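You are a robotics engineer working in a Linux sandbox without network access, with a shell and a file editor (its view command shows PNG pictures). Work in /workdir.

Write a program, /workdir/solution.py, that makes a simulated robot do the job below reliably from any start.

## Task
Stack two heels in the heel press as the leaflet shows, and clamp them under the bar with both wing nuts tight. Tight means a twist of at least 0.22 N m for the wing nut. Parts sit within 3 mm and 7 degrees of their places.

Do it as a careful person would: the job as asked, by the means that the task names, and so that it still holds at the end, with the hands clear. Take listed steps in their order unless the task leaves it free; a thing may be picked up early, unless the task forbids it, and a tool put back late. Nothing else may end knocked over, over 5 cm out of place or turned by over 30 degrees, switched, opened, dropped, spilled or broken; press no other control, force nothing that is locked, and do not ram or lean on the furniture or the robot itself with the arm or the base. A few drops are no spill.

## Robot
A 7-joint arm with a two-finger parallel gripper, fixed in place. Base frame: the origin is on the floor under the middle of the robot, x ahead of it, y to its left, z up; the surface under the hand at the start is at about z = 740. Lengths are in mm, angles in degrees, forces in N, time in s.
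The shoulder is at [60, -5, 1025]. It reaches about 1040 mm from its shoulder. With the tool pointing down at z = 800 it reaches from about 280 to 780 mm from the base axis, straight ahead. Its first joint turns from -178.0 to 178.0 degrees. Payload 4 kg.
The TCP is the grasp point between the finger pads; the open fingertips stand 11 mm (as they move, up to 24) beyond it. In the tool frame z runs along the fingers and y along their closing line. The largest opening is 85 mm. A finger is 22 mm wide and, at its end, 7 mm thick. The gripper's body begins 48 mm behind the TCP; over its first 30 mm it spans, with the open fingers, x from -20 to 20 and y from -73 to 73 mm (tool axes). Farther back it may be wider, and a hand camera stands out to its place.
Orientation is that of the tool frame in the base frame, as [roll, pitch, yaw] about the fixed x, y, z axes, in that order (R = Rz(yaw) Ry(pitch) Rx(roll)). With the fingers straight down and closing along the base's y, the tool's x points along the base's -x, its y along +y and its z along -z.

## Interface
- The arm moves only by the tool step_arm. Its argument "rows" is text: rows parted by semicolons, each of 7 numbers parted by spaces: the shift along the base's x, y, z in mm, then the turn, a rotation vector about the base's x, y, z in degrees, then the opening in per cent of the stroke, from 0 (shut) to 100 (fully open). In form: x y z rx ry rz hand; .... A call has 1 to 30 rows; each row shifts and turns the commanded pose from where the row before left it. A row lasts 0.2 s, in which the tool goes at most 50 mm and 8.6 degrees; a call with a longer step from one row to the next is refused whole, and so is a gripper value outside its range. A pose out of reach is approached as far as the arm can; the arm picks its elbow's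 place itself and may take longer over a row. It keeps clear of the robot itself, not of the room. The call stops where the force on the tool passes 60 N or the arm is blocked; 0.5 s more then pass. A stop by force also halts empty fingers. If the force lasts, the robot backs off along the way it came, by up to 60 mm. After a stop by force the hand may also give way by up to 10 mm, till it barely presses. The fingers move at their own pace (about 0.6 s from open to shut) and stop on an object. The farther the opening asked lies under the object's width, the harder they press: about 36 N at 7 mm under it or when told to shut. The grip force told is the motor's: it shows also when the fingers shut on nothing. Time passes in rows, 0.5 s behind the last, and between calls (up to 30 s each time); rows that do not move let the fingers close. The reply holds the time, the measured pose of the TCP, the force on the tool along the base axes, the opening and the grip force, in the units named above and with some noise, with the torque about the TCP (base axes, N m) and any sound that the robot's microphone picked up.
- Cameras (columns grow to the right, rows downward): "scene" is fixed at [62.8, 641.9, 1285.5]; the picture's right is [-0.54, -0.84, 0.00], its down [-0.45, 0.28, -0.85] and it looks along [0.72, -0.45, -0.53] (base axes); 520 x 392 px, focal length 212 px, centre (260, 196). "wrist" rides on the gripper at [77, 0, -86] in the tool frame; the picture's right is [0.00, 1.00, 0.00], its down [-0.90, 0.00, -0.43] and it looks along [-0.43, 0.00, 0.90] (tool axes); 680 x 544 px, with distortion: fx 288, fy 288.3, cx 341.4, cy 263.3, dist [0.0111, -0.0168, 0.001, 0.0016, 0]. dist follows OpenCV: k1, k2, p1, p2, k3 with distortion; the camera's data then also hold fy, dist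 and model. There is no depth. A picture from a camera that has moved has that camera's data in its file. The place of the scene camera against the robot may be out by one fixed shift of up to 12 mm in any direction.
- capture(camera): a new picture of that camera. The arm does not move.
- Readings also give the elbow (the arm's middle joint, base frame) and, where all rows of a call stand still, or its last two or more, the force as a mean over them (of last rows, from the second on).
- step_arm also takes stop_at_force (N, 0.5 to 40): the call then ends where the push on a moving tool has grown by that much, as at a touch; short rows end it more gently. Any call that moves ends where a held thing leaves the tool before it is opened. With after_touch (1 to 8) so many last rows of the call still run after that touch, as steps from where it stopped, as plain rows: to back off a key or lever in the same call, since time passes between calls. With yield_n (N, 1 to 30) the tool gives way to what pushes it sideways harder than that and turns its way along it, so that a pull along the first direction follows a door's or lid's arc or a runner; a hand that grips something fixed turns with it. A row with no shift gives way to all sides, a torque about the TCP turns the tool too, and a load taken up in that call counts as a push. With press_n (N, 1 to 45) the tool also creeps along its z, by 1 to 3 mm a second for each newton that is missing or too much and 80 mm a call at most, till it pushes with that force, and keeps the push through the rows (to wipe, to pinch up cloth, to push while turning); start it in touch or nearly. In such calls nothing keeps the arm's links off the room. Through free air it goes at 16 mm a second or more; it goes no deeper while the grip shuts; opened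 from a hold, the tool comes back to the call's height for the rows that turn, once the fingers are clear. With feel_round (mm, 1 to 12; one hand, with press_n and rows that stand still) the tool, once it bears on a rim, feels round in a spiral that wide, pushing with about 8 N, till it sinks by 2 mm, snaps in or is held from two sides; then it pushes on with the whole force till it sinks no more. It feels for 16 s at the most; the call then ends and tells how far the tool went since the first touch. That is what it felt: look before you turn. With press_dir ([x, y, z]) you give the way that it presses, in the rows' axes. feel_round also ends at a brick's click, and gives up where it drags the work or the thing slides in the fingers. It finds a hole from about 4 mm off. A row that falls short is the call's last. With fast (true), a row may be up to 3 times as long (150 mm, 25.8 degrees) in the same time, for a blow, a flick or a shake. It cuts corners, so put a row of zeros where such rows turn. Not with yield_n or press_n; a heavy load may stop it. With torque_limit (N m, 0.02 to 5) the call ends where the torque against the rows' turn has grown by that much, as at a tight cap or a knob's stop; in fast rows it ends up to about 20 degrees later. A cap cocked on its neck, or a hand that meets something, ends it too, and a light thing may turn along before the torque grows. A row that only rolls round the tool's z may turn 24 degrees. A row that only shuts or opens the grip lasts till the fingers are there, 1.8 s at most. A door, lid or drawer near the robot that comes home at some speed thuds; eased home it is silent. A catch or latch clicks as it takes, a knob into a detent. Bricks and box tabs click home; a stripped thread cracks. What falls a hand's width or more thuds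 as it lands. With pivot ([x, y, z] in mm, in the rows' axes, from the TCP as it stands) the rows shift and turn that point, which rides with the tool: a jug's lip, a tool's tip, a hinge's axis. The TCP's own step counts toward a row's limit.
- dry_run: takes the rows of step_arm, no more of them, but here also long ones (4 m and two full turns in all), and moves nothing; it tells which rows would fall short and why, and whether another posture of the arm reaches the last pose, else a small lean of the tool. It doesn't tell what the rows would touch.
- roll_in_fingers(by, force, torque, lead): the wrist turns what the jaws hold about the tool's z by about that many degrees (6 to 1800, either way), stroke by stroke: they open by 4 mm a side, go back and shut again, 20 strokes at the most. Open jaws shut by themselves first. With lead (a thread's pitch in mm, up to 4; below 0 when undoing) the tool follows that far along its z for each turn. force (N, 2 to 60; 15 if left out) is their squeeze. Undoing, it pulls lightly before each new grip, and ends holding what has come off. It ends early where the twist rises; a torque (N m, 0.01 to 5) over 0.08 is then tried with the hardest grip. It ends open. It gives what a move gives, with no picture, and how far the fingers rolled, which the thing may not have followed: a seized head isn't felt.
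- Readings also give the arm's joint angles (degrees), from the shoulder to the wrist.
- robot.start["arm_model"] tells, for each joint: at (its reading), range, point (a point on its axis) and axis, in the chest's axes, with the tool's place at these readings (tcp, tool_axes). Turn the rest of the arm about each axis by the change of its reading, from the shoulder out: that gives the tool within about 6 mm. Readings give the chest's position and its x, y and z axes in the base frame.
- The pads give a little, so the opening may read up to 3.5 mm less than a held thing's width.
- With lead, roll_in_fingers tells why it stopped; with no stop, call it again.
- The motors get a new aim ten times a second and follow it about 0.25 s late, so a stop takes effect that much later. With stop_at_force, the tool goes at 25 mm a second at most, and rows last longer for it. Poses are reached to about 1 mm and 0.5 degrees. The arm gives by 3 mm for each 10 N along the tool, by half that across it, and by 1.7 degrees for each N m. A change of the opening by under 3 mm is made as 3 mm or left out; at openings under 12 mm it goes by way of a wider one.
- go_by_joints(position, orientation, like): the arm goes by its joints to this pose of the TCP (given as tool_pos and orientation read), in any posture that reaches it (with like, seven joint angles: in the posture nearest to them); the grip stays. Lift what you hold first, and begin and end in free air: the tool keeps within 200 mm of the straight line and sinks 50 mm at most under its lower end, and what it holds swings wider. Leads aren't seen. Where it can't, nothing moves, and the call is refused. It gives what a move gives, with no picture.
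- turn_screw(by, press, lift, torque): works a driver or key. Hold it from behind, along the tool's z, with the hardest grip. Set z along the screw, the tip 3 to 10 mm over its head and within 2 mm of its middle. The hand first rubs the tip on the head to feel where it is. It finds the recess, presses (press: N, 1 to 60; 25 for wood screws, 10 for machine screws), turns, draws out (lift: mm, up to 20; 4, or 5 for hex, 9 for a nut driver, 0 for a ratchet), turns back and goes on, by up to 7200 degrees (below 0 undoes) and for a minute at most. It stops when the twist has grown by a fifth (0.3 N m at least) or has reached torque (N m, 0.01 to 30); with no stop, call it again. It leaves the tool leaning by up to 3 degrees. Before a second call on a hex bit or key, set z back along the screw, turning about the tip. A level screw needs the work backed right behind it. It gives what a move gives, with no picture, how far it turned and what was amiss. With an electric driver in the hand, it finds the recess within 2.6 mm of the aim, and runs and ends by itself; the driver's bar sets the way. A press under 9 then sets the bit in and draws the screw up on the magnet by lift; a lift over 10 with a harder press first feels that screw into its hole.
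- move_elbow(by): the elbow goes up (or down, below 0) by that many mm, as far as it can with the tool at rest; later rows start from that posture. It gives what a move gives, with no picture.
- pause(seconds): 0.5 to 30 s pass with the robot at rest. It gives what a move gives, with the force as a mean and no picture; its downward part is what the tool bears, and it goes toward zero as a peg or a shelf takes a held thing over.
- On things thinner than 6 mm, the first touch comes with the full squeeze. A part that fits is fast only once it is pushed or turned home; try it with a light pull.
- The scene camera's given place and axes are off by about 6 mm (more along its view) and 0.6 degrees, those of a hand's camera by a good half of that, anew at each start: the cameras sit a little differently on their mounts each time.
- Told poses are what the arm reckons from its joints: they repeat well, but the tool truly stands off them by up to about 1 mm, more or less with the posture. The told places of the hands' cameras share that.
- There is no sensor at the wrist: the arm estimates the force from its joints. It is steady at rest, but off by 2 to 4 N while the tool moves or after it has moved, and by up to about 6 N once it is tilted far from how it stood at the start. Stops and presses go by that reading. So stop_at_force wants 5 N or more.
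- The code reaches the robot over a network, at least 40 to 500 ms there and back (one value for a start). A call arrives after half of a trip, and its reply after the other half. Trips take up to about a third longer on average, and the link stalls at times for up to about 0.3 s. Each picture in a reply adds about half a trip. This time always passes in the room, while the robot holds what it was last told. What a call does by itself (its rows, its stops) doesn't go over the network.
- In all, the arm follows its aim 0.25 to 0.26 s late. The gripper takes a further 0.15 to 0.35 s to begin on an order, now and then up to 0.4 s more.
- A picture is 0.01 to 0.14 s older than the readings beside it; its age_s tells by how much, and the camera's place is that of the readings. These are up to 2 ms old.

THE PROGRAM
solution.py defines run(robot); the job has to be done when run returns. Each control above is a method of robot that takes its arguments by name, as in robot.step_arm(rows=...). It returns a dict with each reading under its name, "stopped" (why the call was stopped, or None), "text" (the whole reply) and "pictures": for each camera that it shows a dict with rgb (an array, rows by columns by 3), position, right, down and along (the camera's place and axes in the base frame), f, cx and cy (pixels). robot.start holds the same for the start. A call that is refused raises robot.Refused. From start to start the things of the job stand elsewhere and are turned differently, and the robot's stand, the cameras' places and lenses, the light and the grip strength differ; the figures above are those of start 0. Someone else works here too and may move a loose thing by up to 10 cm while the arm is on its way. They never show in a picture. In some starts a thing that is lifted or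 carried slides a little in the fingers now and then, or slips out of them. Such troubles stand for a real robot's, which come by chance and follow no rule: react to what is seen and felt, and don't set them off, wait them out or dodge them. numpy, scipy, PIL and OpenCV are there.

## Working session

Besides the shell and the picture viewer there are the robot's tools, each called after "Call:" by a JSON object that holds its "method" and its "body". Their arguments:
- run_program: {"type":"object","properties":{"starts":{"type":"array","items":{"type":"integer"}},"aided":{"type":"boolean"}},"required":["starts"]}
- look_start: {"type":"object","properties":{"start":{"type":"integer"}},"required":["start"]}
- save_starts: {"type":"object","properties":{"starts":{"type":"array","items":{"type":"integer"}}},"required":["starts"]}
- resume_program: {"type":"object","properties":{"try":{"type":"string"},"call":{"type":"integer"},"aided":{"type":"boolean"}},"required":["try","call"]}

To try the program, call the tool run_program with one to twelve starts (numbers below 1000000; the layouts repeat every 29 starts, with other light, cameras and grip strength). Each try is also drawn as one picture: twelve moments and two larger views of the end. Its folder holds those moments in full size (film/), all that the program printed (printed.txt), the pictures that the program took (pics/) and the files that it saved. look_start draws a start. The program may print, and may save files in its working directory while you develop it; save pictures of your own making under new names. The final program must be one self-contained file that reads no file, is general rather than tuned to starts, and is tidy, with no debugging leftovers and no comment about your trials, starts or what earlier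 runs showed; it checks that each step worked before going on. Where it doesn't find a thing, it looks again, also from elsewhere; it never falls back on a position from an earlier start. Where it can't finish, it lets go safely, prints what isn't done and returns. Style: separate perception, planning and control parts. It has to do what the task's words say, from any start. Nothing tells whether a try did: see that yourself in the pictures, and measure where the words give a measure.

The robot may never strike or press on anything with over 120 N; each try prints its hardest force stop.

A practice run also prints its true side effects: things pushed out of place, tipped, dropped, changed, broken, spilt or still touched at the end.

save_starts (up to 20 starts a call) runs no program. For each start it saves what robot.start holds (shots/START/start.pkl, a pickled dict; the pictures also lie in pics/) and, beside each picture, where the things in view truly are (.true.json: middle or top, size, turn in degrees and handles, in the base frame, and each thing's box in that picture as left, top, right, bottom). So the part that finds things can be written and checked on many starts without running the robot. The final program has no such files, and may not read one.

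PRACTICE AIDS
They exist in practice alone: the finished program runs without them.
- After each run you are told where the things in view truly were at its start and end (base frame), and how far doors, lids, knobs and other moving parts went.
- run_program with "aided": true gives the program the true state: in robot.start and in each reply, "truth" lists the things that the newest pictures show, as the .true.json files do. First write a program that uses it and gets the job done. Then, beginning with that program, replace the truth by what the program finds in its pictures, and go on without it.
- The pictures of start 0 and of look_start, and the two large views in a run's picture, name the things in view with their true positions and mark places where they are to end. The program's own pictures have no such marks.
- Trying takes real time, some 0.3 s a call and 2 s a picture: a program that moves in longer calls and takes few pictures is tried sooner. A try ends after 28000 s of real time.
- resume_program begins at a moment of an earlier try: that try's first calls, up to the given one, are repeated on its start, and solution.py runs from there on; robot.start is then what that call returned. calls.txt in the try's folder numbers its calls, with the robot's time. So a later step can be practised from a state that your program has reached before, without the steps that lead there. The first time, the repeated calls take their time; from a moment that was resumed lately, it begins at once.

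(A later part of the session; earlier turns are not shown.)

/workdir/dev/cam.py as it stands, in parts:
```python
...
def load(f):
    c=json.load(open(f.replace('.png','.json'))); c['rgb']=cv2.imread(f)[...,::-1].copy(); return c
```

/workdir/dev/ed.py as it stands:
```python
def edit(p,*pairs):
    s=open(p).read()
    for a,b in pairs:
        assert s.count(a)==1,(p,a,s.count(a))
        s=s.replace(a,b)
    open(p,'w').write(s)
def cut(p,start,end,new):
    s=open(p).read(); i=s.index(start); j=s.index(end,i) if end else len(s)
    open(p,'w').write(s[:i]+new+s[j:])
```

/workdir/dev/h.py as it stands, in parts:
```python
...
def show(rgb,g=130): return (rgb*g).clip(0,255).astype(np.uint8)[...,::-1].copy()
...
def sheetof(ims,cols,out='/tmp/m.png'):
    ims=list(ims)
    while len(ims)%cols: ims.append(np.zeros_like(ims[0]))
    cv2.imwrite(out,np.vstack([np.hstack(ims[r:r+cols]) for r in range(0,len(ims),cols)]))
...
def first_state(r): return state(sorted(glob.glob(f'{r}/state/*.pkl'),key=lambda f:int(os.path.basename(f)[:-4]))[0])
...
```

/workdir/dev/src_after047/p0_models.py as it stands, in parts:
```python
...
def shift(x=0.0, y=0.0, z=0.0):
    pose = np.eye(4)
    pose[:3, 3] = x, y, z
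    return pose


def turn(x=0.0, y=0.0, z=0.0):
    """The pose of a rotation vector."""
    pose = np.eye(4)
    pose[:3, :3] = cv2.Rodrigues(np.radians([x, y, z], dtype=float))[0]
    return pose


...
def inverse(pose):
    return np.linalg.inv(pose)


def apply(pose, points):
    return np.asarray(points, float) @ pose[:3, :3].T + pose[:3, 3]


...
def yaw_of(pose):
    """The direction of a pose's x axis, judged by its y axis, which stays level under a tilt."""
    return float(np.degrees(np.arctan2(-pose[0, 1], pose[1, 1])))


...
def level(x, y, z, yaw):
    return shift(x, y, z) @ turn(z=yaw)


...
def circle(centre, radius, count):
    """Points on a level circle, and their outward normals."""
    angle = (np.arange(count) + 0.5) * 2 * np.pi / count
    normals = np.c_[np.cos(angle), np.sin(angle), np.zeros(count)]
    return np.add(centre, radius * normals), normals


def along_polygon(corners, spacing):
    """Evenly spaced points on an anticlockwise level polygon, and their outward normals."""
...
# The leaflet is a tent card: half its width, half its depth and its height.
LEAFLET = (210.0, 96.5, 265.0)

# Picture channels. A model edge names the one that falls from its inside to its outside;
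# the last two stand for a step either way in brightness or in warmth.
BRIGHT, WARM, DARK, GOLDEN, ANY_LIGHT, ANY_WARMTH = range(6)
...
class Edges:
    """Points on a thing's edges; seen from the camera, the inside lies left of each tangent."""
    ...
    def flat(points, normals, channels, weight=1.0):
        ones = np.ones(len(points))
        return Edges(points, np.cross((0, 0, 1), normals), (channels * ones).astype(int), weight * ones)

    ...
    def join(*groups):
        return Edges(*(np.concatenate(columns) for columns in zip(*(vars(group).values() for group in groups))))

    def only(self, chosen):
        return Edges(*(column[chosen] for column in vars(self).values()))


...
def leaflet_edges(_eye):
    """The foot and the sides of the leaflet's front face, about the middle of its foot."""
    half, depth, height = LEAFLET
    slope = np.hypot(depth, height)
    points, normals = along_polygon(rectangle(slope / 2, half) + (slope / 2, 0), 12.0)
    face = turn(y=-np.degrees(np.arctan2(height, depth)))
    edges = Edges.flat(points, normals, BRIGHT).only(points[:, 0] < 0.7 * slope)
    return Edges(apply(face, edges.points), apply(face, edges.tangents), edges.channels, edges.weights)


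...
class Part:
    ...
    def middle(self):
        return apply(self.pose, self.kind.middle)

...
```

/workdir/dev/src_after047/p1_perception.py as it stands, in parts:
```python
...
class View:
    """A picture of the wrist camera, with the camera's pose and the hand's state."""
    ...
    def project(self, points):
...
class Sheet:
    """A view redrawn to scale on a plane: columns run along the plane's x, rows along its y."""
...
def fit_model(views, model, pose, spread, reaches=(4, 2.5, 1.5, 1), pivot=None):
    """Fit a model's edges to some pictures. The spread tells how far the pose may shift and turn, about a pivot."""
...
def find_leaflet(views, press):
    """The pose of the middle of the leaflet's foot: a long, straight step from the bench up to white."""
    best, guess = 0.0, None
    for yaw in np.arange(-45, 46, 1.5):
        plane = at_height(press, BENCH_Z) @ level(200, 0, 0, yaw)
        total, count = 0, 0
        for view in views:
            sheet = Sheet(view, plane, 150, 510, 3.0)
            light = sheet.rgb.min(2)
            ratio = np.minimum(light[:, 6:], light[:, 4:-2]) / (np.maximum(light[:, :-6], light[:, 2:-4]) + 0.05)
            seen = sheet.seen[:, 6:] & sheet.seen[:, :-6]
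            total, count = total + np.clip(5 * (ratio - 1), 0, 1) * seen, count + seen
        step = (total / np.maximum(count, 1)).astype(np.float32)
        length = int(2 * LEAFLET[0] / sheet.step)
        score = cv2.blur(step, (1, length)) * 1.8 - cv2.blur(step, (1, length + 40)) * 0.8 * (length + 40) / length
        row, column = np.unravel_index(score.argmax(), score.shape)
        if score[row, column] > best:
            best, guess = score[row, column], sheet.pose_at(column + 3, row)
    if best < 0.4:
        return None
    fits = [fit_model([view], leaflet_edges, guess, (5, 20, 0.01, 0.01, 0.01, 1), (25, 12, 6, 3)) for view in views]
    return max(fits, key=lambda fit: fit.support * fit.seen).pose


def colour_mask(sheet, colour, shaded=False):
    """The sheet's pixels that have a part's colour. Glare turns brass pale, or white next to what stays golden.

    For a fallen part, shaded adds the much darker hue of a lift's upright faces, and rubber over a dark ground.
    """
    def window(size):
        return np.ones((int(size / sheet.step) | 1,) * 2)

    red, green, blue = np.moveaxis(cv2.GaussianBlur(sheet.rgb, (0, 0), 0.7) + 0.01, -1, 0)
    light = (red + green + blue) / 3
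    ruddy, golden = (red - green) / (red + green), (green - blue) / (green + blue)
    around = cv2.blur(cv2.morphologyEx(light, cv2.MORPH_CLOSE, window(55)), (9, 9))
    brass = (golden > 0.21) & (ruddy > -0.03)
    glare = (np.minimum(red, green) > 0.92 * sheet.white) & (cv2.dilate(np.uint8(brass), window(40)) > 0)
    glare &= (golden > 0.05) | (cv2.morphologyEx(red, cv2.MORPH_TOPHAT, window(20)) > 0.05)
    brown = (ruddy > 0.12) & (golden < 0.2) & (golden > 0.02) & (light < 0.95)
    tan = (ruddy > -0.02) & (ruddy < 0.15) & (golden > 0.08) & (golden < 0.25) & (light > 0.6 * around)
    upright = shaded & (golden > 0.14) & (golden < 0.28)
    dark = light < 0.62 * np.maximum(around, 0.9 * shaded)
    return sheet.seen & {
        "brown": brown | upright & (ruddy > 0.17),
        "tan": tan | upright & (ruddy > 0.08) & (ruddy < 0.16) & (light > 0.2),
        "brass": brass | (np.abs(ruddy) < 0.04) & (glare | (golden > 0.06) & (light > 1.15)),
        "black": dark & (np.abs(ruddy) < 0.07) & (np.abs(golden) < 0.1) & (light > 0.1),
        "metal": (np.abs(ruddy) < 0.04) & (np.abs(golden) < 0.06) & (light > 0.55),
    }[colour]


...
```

```bash
cd /workdir; cat > dev/t_leaflet.py <<'E'
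exec(open('/workdir/dev/h.py').read())
LT={0:(917,-10,-90),1:(732,550,-54),2:(665,494,-44),3:(836,-115,-85),4:(796,-8,-77),5:(891,-58,-85),6:(955,-78,-97),7:(913,-103,-87),8:(792,58,-79),9:(911,78,-80),10:(844,379,-33),11:(895,207,-81),12:(717,427,-32),13:(956,-153,-86),14:(849,-70,-83),15:(904,-105,-82),16:(840,-16,-87),17:(936,-66,-76),18:(748,367,-41),19:(805,108,-88)}
def ltruth(r): x,y,t=LT[int(r.split('start')[-1])%29]; return level(x,y,740,t+90)@shift(-96.5)
def lerr(r,L): d=inverse(ltruth(r))@L; return np.r_[d[:2,3],yaw_of(d)]
def lviews(r,n=4): return [View(*v) for v in pickle.load(open(r+'/views.pkl','rb'))[:n]]
RUNS=[r for r in sorted(glob.glob('runs/0[34]*')) if glob.glob(r+'/state/*.pkl') and os.path.exists(r+'/views.pkl')]
if __name__=='__main__' and len(sys.argv)>1:
    E=[]
    for r in RUNS[int(sys.argv[2])::int(sys.argv[3])]:
        try: sc=first_state(r)[0]['scene']
        except Exception: continue
        if sys.argv[1]=='fit' and len(sc.placed): continue
        L=sc.leaflet if sys.argv[1]=='log' else find_leaflet(lviews(r),sc.press)
        e=lerr(r,L) if L is not None else np.full(3,999.); E.append(e)
        if abs(e[0])>5 or abs(e[1])>8 or abs(e[2])>2: print(r[5:],e,flush=True)
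    print(len(E),'median',np.median(np.abs(E),0))
E
python3 dev/t_leaflet.py log 0 1; cat > /tmp/a.py <<'E'
exec(open('/workdir/dev/t_leaflet.py').read())
r='runs/048_start191'; sc=first_state(r)[0]['scene']; ims=[]
for v in lviews(r):
    im=show(v.rgb,150)
    for L,c in ((ltruth(r),(0,255,0)),(sc.leaflet,(0,0,255))):
        for q in v.project(apply(L,leaflet_edges(0).points)): cv2.circle(im,tuple(np.int32(q)),2,c,-1)
    ims.append(cv2.resize(im[:400],None,fx=.8,fy=.8,interpolation=cv2.INTER_AREA))
sheetof(ims,2)
E
python3 /tmp/a.py
```

```text
036_start35 [999. 999. 999.]
041_start35 [999. 999. 999.]
042_start35 [999. 999. 999.]
043_start35 [999. 999. 999.]
047_start189 [ 5.05 -0.64 -0.26]
048_start191 [-0.07 75.86  0.1 ]
78 median [2.51 1.1  0.32]
```

View /tmp/m.png

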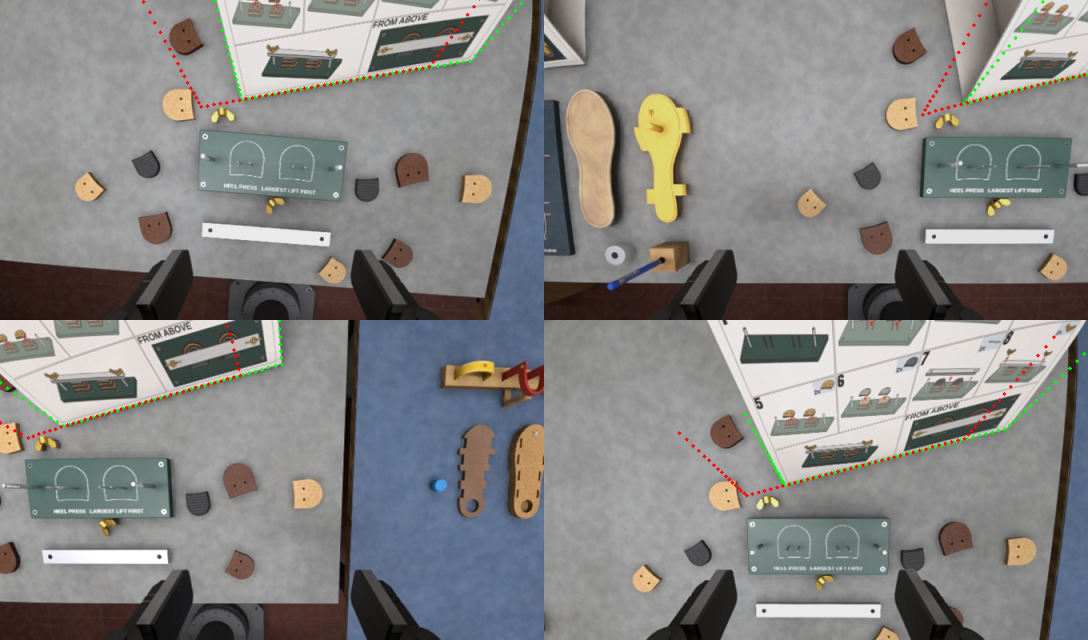

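```bash
cd /workdir; cat > /tmp/e.py <<'E'
exec(open('/workdir/dev/ed.py').read())
edit('/workdir/src/p1_perception.py',
('''    """The pose of the middle of the leaflet's foot: a long, straight step from the bench up to white."""
''','''    """The pose of the middle of the leaflet's foot, or None.

    The foot is a long, straight step from the bench up to white; the leaflet's sides tell where it ends.
    """
'''),
("np.clip(5 * (ratio - 1), 0, 1) * seen","np.clip(12 * (ratio - 1.03), 0, 1) * seen"),
('''    if best < 0.4:
        return None
    fits = [fit_model([view], leaflet_edges, guess, (5, 20, 0.01, 0.01, 0.01, 1), (25, 12, 6, 3)) for view in views]
    return max(fits, key=lambda fit: fit.support * fit.seen).pose
''','''    fits = [fit_model(views, leaflet_edges, guess @ shift(y=y), (5, 20, 0.01, 0.01, 0.01, 1), (15, 8, 4))
            for y in range(-150, 151, 25) if guess is not None]
    fit = max(fits, key=lambda fit: fit.support, default=None)
    print('   L %.2f'%best,np.round([f.support for f in fits],2)) if DBG else 0
    return fit.pose if fit is not None and fit.support > 0.3 else None
'''))
E
cp src/p1_perception.py /tmp/p1_old.py; python3 /tmp/e.py; cat > /tmp/a.py <<'E'
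exec(open('/workdir/dev/t_leaflet.py').read()); DBG=1
ims=[]
for r in ('048_start191','042_start35','042_start99','042_start94','042_start128','042_start92','047_start189','048_start204'):
    r='runs/'+r; sc=first_state(r)[0]['scene']; t=time.time(); V=lviews(r); L=find_leaflet(V,sc.press); print(r,L is not None and lerr(r,L),'%.1fs'%(time.time()-t))
    if '35' in r:
        for v in V[::3]:
            im=show(v.rgb,200)
            for q in v.project(apply(ltruth(r),leaflet_edges(0).points))[::3]: cv2.circle(im,tuple(np.int32(q)),1,(0,255,0),-1)
            ims.append(im[:300])
sheetof(ims,2)
E
python3 /tmp/a.py
```

```text
   L 0.74 [0.48 0.53 0.52 0.58 0.59 0.71 0.74 0.62 0.56 0.53 0.48 0.47 0.45]
runs/048_start191 [ 0.45 -0.03  0.16] 1.9s
   L 0.41 [0.4  0.35 0.43 0.45 0.43 0.54 0.51 0.48 0.42 0.43 0.41 0.4  0.36]
runs/042_start35 [  3.79 -31.63  -0.09] 1.9s
   L 0.76 [0.39 0.41 0.43 0.45 0.46 0.53 0.53 0.51 0.47 0.45 0.41 0.37 0.37]
runs/042_start99 [ -0.65 -14.05  -0.22] 2.0s
   L 0.80 [0.49 0.51 0.52 0.53 0.57 0.66 0.7  0.59 0.55 0.5  0.46 0.44 0.39]
runs/042_start94 [4.26 2.49 0.44] 2.0s
   L 0.74 [0.43 0.43 0.47 0.49 0.51 0.53 0.61 0.57 0.5  0.46 0.43 0.41 0.37]
runs/042_start128 [-0.71 -1.71 -0.03] 2.0s
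   L 0.79 [0.44 0.47 0.5  0.55 0.57 0.65 0.69 0.64 0.59 0.55 0.48 0.46 0.41]
runs/042_start92 [-1.77 -2.25 -0.19] 2.0s
   L 0.69 [0.49 0.51 0.56 0.58 0.59 0.68 0.74 0.61 0.55 0.52 0.5  0.43 0.42]
runs/047_start189 [-0.99  0.11  0.03] 1.9s
   L 0.76 [0.47 0.52 0.55 0.58 0.59 0.69 0.75 0.72 0.64 0.61 0.58 0.55 0.49]
runs/048_start204 [4.18 2.07 0.12] 1.9s
```

View /tmp/m.png

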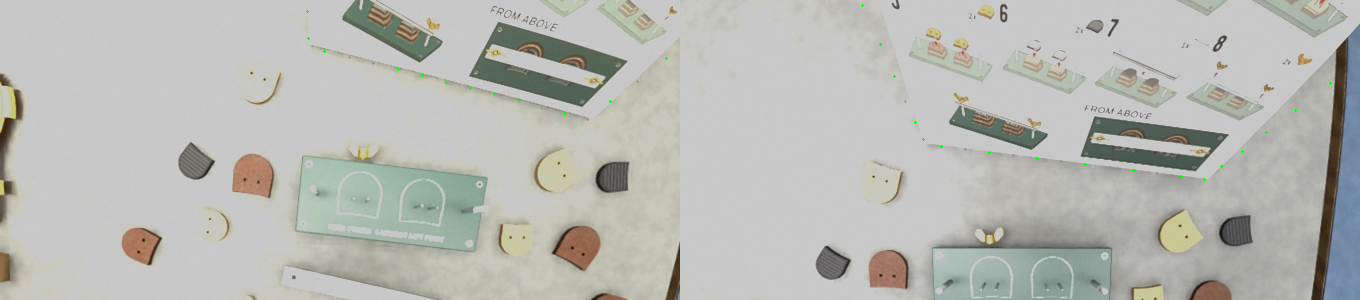

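```bash
cd /workdir; cat > /tmp/a.py <<'E'
exec(open('/workdir/dev/t_leaflet.py').read())
half,depth,height=LEAFLET; face=turn(y=-np.degrees(np.arctan2(height,depth)))
for r in ('048_start191','042_start35','042_start99','042_start128','048_start204','048_start182','048_start176','048_start185','047_start187'):
    r='runs/'+r; v=lviews(r)[3]; s=Sheet(v,ltruth(r)@face@shift(60,-100),60,115,1.0)
    m=np.uint8(s.rgb.mean(2)<0.62*np.percentile(s.rgb.mean(2),80)); m=cv2.morphologyEx(cv2.morphologyEx(m,cv2.MORPH_OPEN,np.ones((4,4))),cv2.MORPH_CLOSE,np.ones((9,21)))
    c=max(cv2.findContours(m,cv2.RETR_EXTERNAL,cv2.CHAIN_APPROX_NONE)[0],key=cv2.contourArea)[:,0]+(0,-215)
    print(r[5:],[c[(c@d).argmax()].tolist() for d in ((1,-1),(1,1),(-1,1),(-1,-1))])
E
python3 /tmp/a.py
```

```text
048_start191 [[101, -161], [100, -6], [16, -16], [17, -180]]
042_start35 [[98, -171], [99, -14], [21, -18], [21, -181]]
042_start99 [[93, -166], [94, -10], [15, -13], [14, -176]]
042_start128 [[95, -173], [94, -14], [13, -17], [13, -185]]
048_start204 [[101, -169], [99, -13], [0, 15], [0, -205]]
048_start182 [[105, -166], [106, -8], [0, 15], [23, -180]]
048_start176 [[92, -174], [94, -14], [0, -18], [0, -188]]
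048_start185 [[99, -175], [100, -17], [0, 15], [0, -205]]
047_start187 [[105, -161], [102, -8], [23, -14], [27, -175]]
```

```bash
cd /workdir; cat > /tmp/e.py <<'E'
exec(open('/workdir/dev/ed.py').read())
edit('/workdir/src/p0_models.py',
('''LEAFLET = (210.0, 96.5, 265.0)
''','''LEAFLET = (210.0, 96.5, 265.0)
# The corners of its dark drawing of the press from above: up its face, and to the left of its middle.
LEAFLET_DRAWING = ((98, -168), (98, -12), (18, -16), (18, -181))
'''),
('''    """The foot and the sides of the leaflet's front face, about the middle of its foot."""''',
 '''    """The foot, the sides and the dark drawing of the leaflet's front face, about the middle of its foot."""'''),
('''    edges = Edges.flat(points, normals, BRIGHT).only(points[:, 0] < 0.7 * slope)
''','''    edges = Edges.join(Edges.flat(points, normals, BRIGHT).only(points[:, 0] < 0.7 * slope),
                       Edges.flat(*along_polygon(LEAFLET_DRAWING, 12.0), DARK))
'''))
edit('/workdir/src/p1_perception.py',("the leaflet's sides tell where it ends.","the leaflet's sides and drawing tell where it ends."))
E
python3 /tmp/e.py; cat > /tmp/a.py <<'E'
exec(open('/workdir/dev/t_leaflet.py').read()); DBG=1
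for r in ('048_start191','042_start35','042_start99','042_start128'):
    r='runs/'+r; sc=first_state(r)[0]['scene']; t=time.time(); V=lviews(r); L=find_leaflet(V,sc.press); print(r,L is not None and lerr(r,L),'%.1fs'%(time.time()-t))
E
python3 /tmp/a.py; sed -i '/if DBG else 0/d' src/p1_perception.py; (python3 dev/t_leaflet.py fit 0 2 > /tmp/n0.txt 2>&1 & python3 dev/t_leaflet.py fit 1 2 > /tmp/n1.txt 2>&1; wait); cat /tmp/n0.txt /tmp/n1.txt; awk 'length>120' src/*.py
```

```text
   L 0.74 [0.34 0.37 0.36 0.37 0.39 0.49 0.54 0.45 0.36 0.38 0.35 0.32 0.3 ]
runs/048_start191 [0.27 0.32 0.02] 2.0s
   L 0.41 [0.26 0.28 0.27 0.28 0.28 0.33 0.42 0.32 0.3  0.31 0.3  0.27 0.26]
runs/042_start35 [ 2.85 -2.16 -0.57] 1.9s
   L 0.76 [0.31 0.27 0.28 0.3  0.31 0.39 0.39 0.37 0.28 0.27 0.27 0.24 0.24]
runs/042_start99 [-1.17  2.99 -0.52] 1.9s
   L 0.74 [0.35 0.34 0.36 0.36 0.38 0.43 0.48 0.45 0.37 0.33 0.32 0.29 0.25]
runs/042_start128 [-1.21 -1.15 -0.24] 2.0s
030_start32 [ 8.59 -5.98 -0.9 ]
030_start34 [ 6.66 -0.6  -0.42]
043_start42 [ 6.16 -1.06 -0.5 ]
044_start148 [ 6.87  1.93 -0.84]
045_start153 [6.43 1.9  0.13]
046_start181 [-6.72 -0.16  0.43]
046_start190 [ 7.82  0.66 -0.44]
048_start180 [-6.7  -2.02 -0.25]
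37 median [2.81 1.68 0.44]
030_start30 [999. 999. 999.]
030_start42 [ 6.39 -1.13 -0.44]
041_start99 [ -1.45 -13.17  -0.56]
044_start156 [ 9.21  2.55 -0.82]
047_start177 [ 6.57 -1.3  -1.16]
048_start177 [ 6.58 -1.22 -1.18]
38 median [2.87 1.91 0.49]
```

```bash
cd /workdir; cat > /tmp/e.py <<'E'
exec(open('/workdir/dev/ed.py').read())
edit('/workdir/src/p0_models.py',("Edges.flat(*along_polygon(LEAFLET_DRAWING, 12.0), DARK))","Edges.flat(*along_polygon(LEAFLET_DRAWING, 12.0), DARK, 0.4))"))
cut('/workdir/src/p1_perception.py',"    fits = [fit_model(views, leaflet_edges, guess @","def colour_mask(",'''    if best < 0.25:
        return None
    fits = [fit_model(views, leaflet_edges, guess @ shift(y=y), (5, 20, 0.01, 0.01, 0.01, 1), (15, 8, 4))
            for y in range(-150, 151, 25)]
    return max(fits, key=lambda fit: fit.support).pose


''')
E
python3 /tmp/e.py; (python3 dev/t_leaflet.py fit 0 2 > /tmp/n0.txt 2>&1 & python3 dev/t_leaflet.py fit 1 2 > /tmp/n1.txt 2>&1; wait); cat /tmp/n0.txt /tmp/n1.txt; grep -n "def find_leaflet" -A32 src/p1_perception.py | tail -12
```

```text
030_start29 [ 5.13  4.02 -0.5 ]
030_start32 [ 8.97 -6.17 -0.73]
030_start34 [ 7.21 -0.23 -0.19]
043_start42 [ 6.96 -1.16 -0.09]
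044_start148 [ 7.3   2.14 -0.63]
045_start153 [6.93 2.39 0.36]
046_start181 [-6.28 -0.54  0.6 ]
046_start190 [ 8.45  1.07 -0.27]
048_start180 [-6.32 -2.3  -0.07]
37 median [3.26 1.63 0.29]
030_start42 [ 7.15 -1.28 -0.08]
036_start38 [ 5.13  4.83 -0.31]
036_start61 [ 5.35 -0.33 -0.75]
044_start156 [10.18  2.99 -0.54]
047_start177 [ 7.29 -1.16 -0.84]
048_start177 [ 7.33 -1.23 -0.85]
38 median [3.46 1.92 0.28]
250-    if best < 0.25:
251-        return None
252-    fits = [fit_model(views, leaflet_edges, guess @ shift(y=y), (5, 20, 0.01, 0.01, 0.01, 1), (15, 8, 4))
253-            for y in range(-150, 151, 25)]
254-    return max(fits, key=lambda fit: fit.support).pose
255-
256-
257-def colour_mask(sheet, colour, shaded=False):
258-    """The sheet's pixels that have a part's colour. Glare turns brass pale, or white next to what stays golden.
259-
260-    For a fallen part, shaded adds the much darker hue of a lift's upright faces, and rubber over a dark ground.
261-    """
```

```bash
cd /workdir; cat > /tmp/e.py <<'E'
exec(open('/workdir/dev/ed.py').read())
edit('/workdir/src/p1_perception.py',('''    return max(fits, key=lambda fit: fit.support).pose


def colour_mask(''','''    pose = max(fits, key=lambda fit: fit.support).pose
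    fits = [fit_model([view], leaflet_edges, pose, (5, 2, 0.01, 0.01, 0.01, 1), (25, 12, 6, 3)) for view in views]
    return max(fits, key=lambda fit: fit.support * fit.seen).pose


def colour_mask('''))
E
python3 /tmp/e.py; (python3 dev/t_leaflet.py fit 0 2 > /tmp/n0.txt 2>&1 & python3 dev/t_leaflet.py fit 1 2 > /tmp/n1.txt 2>&1; wait); cat /tmp/n0.txt /tmp/n1.txt
cat > /tmp/a.py <<'E'
exec(open('/workdir/dev/t_leaflet.py').read())
for r in ('044_start156','046_start190','048_start180'):
    r='runs/'+r; V=lviews(r); sc=first_state(r)[0]['scene']; print(r,'old',lerr(r,sc.leaflet))
    out=lambda e:(lambda E:E.only(E.channels==BRIGHT))(leaflet_edges(e))
    print([(lerr(r,f.pose).round(1).tolist(),round(f.support,2)) for f in (fit_model([v],out,ltruth(r),(5,5,.01,.01,.01,1),(12,6,3)) for v in V)])
E
python3 /tmp/a.py
```

```text
030_start32 [ 6.75 -5.15 -0.3 ]
030_start34 [ 5.5  -0.88 -0.01]
043_start42 [ 5.85 -1.92 -0.16]
044_start148 [ 6.19  1.44 -0.6 ]
045_start153 [5.53 1.44 0.43]
046_start181 [-8.21 -0.62  0.89]
046_start190 [6.83 0.4  0.02]
048_start180 [-5.87 -7.97 -0.04]
37 median [2.69 1.91 0.29]
030_start42 [ 6.05 -1.5  -0.12]
036_start38 [ 5.42  3.76 -0.18]
042_start37 [ 5.   -1.67  0.25]
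044_start156 [11.26  2.58 -0.27]
047_start177 [ 9.78 -0.05 -0.67]
048_start177 [ 5.27 -0.68 -0.59]
38 median [2.71 1.61 0.21]
runs/044_start156 old [ 1.55  0.85 -0.57]
[([10.1, 4.4, 0.1], 0.35), ([-10.1, 6.8, 1.9], 0.28), ([0.3, -0.7, -1.0], 0.12), ([8.4, 2.7, -0.3], 0.64)]
runs/046_start190 old [3.12 0.59 0.4 ]
[([10.3, 1.4, 0.0], 0.77), ([8.1, 1.6, 0.0], 0.8), ([10.2, 1.6, -0.6], 0.36), ([6.9, 1.0, 0.1], 0.59)]
runs/048_start180 old [ 2.33 -0.34 -0.07]
[([-6.3, 2.5, -0.0], 0.69), ([-6.7, 3.1, 0.1], 0.88), ([-5.9, -2.8, -0.1], 0.84), ([-6.0, -3.6, -0.0], 0.57)]
```

```bash
cd /workdir; cat dev/t_leaflet.py; cat dev/h.py; grep -n "def find_leaflet" -A90 src/p*.py | head -170
```

```text
exec(open('/workdir/dev/h.py').read())
LT={0:(917,-10,-90),1:(732,550,-54),2:(665,494,-44),3:(836,-115,-85),4:(796,-8,-77),5:(891,-58,-85),6:(955,-78,-97),7:(913,-103,-87),8:(792,58,-79),9:(911,78,-80),10:(844,379,-33),11:(895,207,-81),12:(717,427,-32),13:(956,-153,-86),14:(849,-70,-83),15:(904,-105,-82),16:(840,-16,-87),17:(936,-66,-76),18:(748,367,-41),19:(805,108,-88)}
def ltruth(r): x,y,t=LT[int(r.split('start')[-1])%29]; return level(x,y,740,t+90)@shift(-96.5)
def lerr(r,L): d=inverse(ltruth(r))@L; return np.r_[d[:2,3],yaw_of(d)]
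def lviews(r,n=4): return [View(*v) for v in pickle.load(open(r+'/views.pkl','rb'))[:n]]
RUNS=[r for r in sorted(glob.glob('runs/0[34]*')) if glob.glob(r+'/state/*.pkl') and os.path.exists(r+'/views.pkl')]
if __name__=='__main__' and len(sys.argv)>1:
    E=[]
    for r in RUNS[int(sys.argv[2])::int(sys.argv[3])]:
        try: sc=first_state(r)[0]['scene']
        except Exception: continue
        if sys.argv[1]=='fit' and len(sc.placed): continue
        L=sc.leaflet if sys.argv[1]=='log' else find_leaflet(lviews(r),sc.press)
        e=lerr(r,L) if L is not None else np.full(3,999.); E.append(e)
        if abs(e[0])>5 or abs(e[1])>8 or abs(e[2])>2: print(r[5:],e,flush=True)
    print(len(E),'median',np.median(np.abs(E),0))
import pickle,glob,json,time,sys
exec(''.join(open(f).read() for f in sorted(glob.glob('/workdir/src/p*.py'))))
np.set_printoptions(precision=2,suppress=True,linewidth=170)
def truth(i):
    t=json.load(open(f'/workdir/shots/{i}/pics/000_wrist.true.json'))['things']+json.load(open(f'/workdir/shots/{i}/pics/000_scene.true.json'))['things']
    return sorted(set((x['name'],tuple(x['centre']),x['yaw']) for x in t if any(k in x['name'] for k in ('heel','bar','nut'))))
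def survey(i):
    log,P=pickle.load(open(f'/workdir/runs/006_start{i}/views.pkl','rb'))
    return [View(p,T,o,np.eye(4)) for p,T,o in log],P
def startview(i):
    d=pickle.load(open(f'/workdir/shots/{i}/start.pkl','rb'))
    T=shift(*d['tool_pos']); T[:3,:3]=Rotation.from_euler('xyz',d['orientation'],degrees=True).as_matrix()
    return View(d['pictures']['wrist'],T,85,np.eye(4))
def show(rgb,g=130): return (rgb*g).clip(0,255).astype(np.uint8)[...,::-1].copy()
SV=[1,2,3,5,6,8,10,13]
KN={k.name:k for k in KINDS}
def loadfit(f):
    d=pickle.load(open(f,'rb')); d['v']=View(*d['view']); d['k']=KN[d['kind']]; return d
def crop(view,model,poses,size=500,half=None,gain=130,gamma=1.0):
    e=model(apply(inverse(poses[0]),view.eye)); px=view.project(apply(poses[0],e.points))
    c=(px.min(0)+px.max(0))/2; h=half or max(30,(px.max(0)-px.min(0)).max()/2+15); k=size/2/h
    M=np.array([[k,0,size/2-k*c[0]],[0,k,size/2-k*c[1]]])
    im=cv2.warpAffine(((view.rgb.clip(0)**gamma)*gain).clip(0,255).astype(np.uint8)[...,::-1].copy(),M,(size,size),flags=cv2.INTER_CUBIC)
    for pose,col in zip(poses,((0,255,0),(0,0,255),(255,255,0))):
        e=model(apply(inverse(pose),view.eye)); P=apply(pose,e.points)
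        for q,v in zip(view.project(P),view.sees(P)):
            if v: cv2.circle(im,tuple(np.round((k*(q-c)+size/2)*16).astype(int)),14,col,-1,cv2.LINE_AA,4)
    return im
def sheetof(ims,cols,out='/tmp/m.png'):
    ims=list(ims)
    while len(ims)%cols: ims.append(np.zeros_like(ims[0]))
    cv2.imwrite(out,np.vstack([np.hstack(ims[r:r+cols]) for r in range(0,len(ims),cols)]))
_H=open('/workdir/dev/hooks.py').read(); exec(_H[_H.index('class _U('):_H.index('def dump_scene')])
def state(path):
    d=_revive(_U(open(path,'rb')).load(),{}); return d['job'],d['arm']
def drop(f):
    d=_revive(_U(open(f,'rb')).load(),{}); d['V']=[View(*v) for v in d['views']]
    T=[t for tr in d['truth'] if tr for t in (tr['things'] if isinstance(tr,dict) else tr) if t['name']==d['kind'].name]
    known=[p.middle for p in d['scene'].loose+d['scene'].placed if p.kind is d['kind']]
    T=[t for t in T if all(np.linalg.norm(t['centre']-m)>7 for m in known)]
    d['true']=T[-1] if T else None; return d
from PIL import Image
TFC=None
def picview(f,opening=85,mount=np.eye(4)):
    global TFC
    d=json.load(open(f[:-4]+'.json')); d['rgb']=np.array(Image.open(f).convert('RGB'))
    if TFC is None: v=startview(0); TFC=inverse(v.told)@v.tool
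    return View(d,told_camera(d)@TFC,opening,mount)
import os
def first_state(r): return state(sorted(glob.glob(f'{r}/state/*.pkl'),key=lambda f:int(os.path.basename(f)[:-4]))[0])
def spoil(saved,blur=0,gain=1,noise=0,mount=None,seed=0):
    p=dict(saved[0]); g=np.asarray(p['rgb'],np.float32)
    if blur: g=cv2.GaussianBlur(g,(0,0),blur)
    g=g*gain+noise*np.random.default_rng(seed).normal(size=g.shape)
    p['rgb']=g.clip(0,255).round().astype(np.uint8); return View(p,saved[1],saved[2],saved[3] if mount is None else mount)
def fallen(f):
    d=_revive(_U(open(f,'rb')).load(),{}); d['V']=[View(*v) for v in d['views']]; return d
def raw(saved,point,half=45,size=300):
    v=View(*saved); c=v.project(point); k=size/2/half; M=np.array([[k,0,size/2-k*c[0]],[0,k,size/2-k*c[1]]])
    return cv2.warpAffine(np.asarray(saved[0]['rgb'])[...,::-1].copy(),M,(size,size),flags=cv2.INTER_CUBIC)
src/p1_perception.py:229:def find_leaflet(views, press):
src/p1_perception.py-230-    """The pose of the middle of the leaflet's foot, or None.
src/p1_perception.py-231-
src/p1_perception.py-232-    The foot is a long, straight step from the bench up to white; the leaflet's sides and drawing tell where it ends.
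src/p1_perception.py-233-    """
src/p1_perception.py-234-    best, guess = 0.0, None
src/p1_perception.py-235-    for yaw in np.arange(-45, 46, 1.5):
src/p1_perception.py-236-        plane = at_height(press, BENCH_Z) @ level(200, 0, 0, yaw)
src/p1_perception.py-237-        total, count = 0, 0
src/p1_perception.py-238-        for view in views:
src/p1_perception.py-239-            sheet = Sheet(view, plane, 150, 510, 3.0)
src/p1_perception.py-240-            light = sheet.rgb.min(2)
src/p1_perception.py-241-            ratio = np.minimum(light[:, 6:], light[:, 4:-2]) / (np.maximum(light[:, :-6], light[:, 2:-4]) + 0.05)
src/p1_perception.py-242-            seen = sheet.seen[:, 6:] & sheet.seen[:, :-6]
src/p1_perception.py-243-            total, count = total + np.clip(12 * (ratio - 1.03), 0, 1) * seen, count + seen
src/p1_perception.py-244-        step = (total / np.maximum(count, 1)).astype(np.float32)
src/p1_perception.py-245-        length = int(2 * LEAFLET[0] / sheet.step)
src/p1_perception.py-246-        score = cv2.blur(step, (1, length)) * 1.8 - cv2.blur(step, (1, length + 40)) * 0.8 * (length + 40) / length
src/p1_perception.py-247-        row, column = np.unravel_index(score.argmax(), score.shape)
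src/p1_perception.py-248-        if score[row, column] > best:
src/p1_perception.py-249-            best, guess = score[row, column], sheet.pose_at(column + 3, row)
src/p1_perception.py-250-    if best < 0.25:
src/p1_perception.py-251-        return None
src/p1_perception.py-252-    fits = [fit_model(views, leaflet_edges, guess @ shift(y=y), (5, 20, 0.01, 0.01, 0.01, 1), (15, 8, 4))
src/p1_perception.py-253-            for y in range(-150, 151, 25)]
src/p1_perception.py-254-    pose = max(fits, key=lambda fit: fit.support).pose
src/p1_perception.py-255-    fits = [fit_model([view], leaflet_edges, pose, (5, 2, 0.01, 0.01, 0.01, 1), (25, 12, 6, 3)) for view in views]
src/p1_perception.py-256-    return max(fits, key=lambda fit: fit.support * fit.seen).pose
src/p1_perception.py-257-
src/p1_perception.py-258-
src/p1_perception.py-259-def colour_mask(sheet, colour, shaded=False):
src/p1_perception.py-260-    """The sheet's pixels that have a part's colour. Glare turns brass pale, or white next to what stays golden.
src/p1_perception.py-261-
src/p1_perception.py-262-    For a fallen part, shaded adds the much darker hue of a lift's upright faces, and rubber over a dark ground.
src/p1_perception.py-263-    """
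src/p1_perception.py-264-    def window(size):
src/p1_perception.py-265-        return np.ones((int(size / sheet.step) | 1,) * 2)
src/p1_perception.py-266-
src/p1_perception.py-267-    red, green, blue = np.moveaxis(cv2.GaussianBlur(sheet.rgb, (0, 0), 0.7) + 0.01, -1, 0)
src/p1_perception.py-268-    light = (red + green + blue) / 3
src/p1_perception.py-269-    ruddy, golden = (red - green) / (red + green), (green - blue) / (green + blue)
src/p1_perception.py-270-    around = cv2.blur(cv2.morphologyEx(light, cv2.MORPH_CLOSE, window(55)), (9, 9))
src/p1_perception.py-271-    brass = (golden > 0.21) & (ruddy > -0.03)
src/p1_perception.py-272-    glare = (np.minimum(red, green) > 0.92 * sheet.white) & (cv2.dilate(np.uint8(brass), window(40)) > 0)
src/p1_perception.py-273-    glare &= (golden > 0.05) | (cv2.morphologyEx(red, cv2.MORPH_TOPHAT, window(20)) > 0.05)
src/p1_perception.py-274-    brown = (ruddy > 0.12) & (golden < 0.2) & (golden > 0.02) & (light < 0.95)
src/p1_perception.py-275-    tan = (ruddy > -0.02) & (ruddy < 0.15) & (golden > 0.08) & (golden < 0.25) & (light > 0.6 * around)
src/p1_perception.py-276-    upright = shaded & (golden > 0.14) & (golden < 0.28)
src/p1_perception.py-277-    dark = light < 0.62 * np.maximum(around, 0.9 * shaded)
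src/p1_perception.py-278-    return sheet.seen & {
src/p1_perception.py-279-        "brown": brown | upright & (ruddy > 0.17),
src/p1_perception.py-280-        "tan": tan | upright & (ruddy > 0.08) & (ruddy < 0.16) & (light > 0.2),
src/p1_perception.py-281-        "brass": brass | (np.abs(ruddy) < 0.04) & (glare | (golden > 0.06) & (light > 1.15)),
src/p1_perception.py-282-        "black": dark & (np.abs(ruddy) < 0.07) & (np.abs(golden) < 0.1) & (light > 0.1),
src/p1_perception.py-283-        "metal": (np.abs(ruddy) < 0.04) & (np.abs(golden) < 0.06) & (light > 0.55),
src/p1_perception.py-284-    }[colour]
src/p1_perception.py-285-
src/p1_perception.py-286-
src/p1_perception.py-287-def blobs(sheet, mask):
src/p1_perception.py-288-    """The area and the middle of each patch in a mask, the largest first."""
src/p1_perception.py-289-    mask = cv2.morphologyEx(mask.astype(np.uint8), cv2.MORPH_OPEN, np.ones((3, 3)))
src/p1_perception.py-290-    _, _, stats, centres = cv2.connectedComponentsWithStats(mask)
src/p1_perception.py-291-    areas = stats[1:, cv2.CC_STAT_AREA] * sheet.step ** 2
src/p1_perception.py-292-    return [(areas[index], sheet.pose_at(*centres[1 + index])[:3, 3]) for index in np.argsort(-areas)]
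src/p1_perception.py-293-
src/p1_perception.py-294-
src/p1_perception.py-295-def patch_of(kind, pose, eye, height, step, half):
src/p1_perception.py-296-    """A picture of a part's patch of colour on the level plane at a height, centred under its middle."""
src/p1_perception.py-297-    patch = np.zeros((2 * half + 1,) * 2, np.uint8)
src/p1_perception.py-298-    for face in kind.faces():
src/p1_perception.py-299-        rays = apply(pose, face) - eye
src/p1_perception.py-300-        points = eye[:2] + rays[:, :2] * (height - eye[2]) / rays[:, 2:] - apply(pose, kind.middle)[:2]
src/p1_perception.py-301-        cv2.fillPoly(patch, [np.round((points / step + half) * 16).astype(np.int32)], 1, shift=4)
src/p1_perception.py-302-    return patch
src/p1_perception.py-303-
src/p1_perception.py-304-
src/p1_perception.py-305-def resting(kind, rest, point, yaw, floor):
src/p1_perception.py-306-    """The pose of a part that rests on the floor in a given way, with its middle over a point."""
src/p1_perception.py-307-    return level(point[0], point[1], floor, yaw) @ shift(*-apply(rest, kind.middle)[:2]) @ rest
src/p1_perception.py-308-
src/p1_perception.py-309-
src/p1_perception.py-310-def match_patches(view, kind, near, floor):
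src/p1_perception.py-311-    """Poses near a point at which a part's shape covers its colour, and little of it lies around."""
src/p1_perception.py-312-    step, half, height = 1.25, 32, floor + 9
src/p1_perception.py-313-    sheet = Sheet(view, shift(near[0], near[1], height), 85, 85, step)
src/p1_perception.py-314-    mask = colour_mask(sheet, kind.colour).astype(np.float32)
src/p1_perception.py-315-    guesses = []
src/p1_perception.py-316-    for rest in kind.rests:
src/p1_perception.py-317-        best, angle = -1.0, 0.0
src/p1_perception.py-318-        for yaw in range(0, 360, 8):
src/p1_perception.py-319-            patch = patch_of(kind, resting(kind, rest, near, yaw, floor), view.eye, height, step, half)
```

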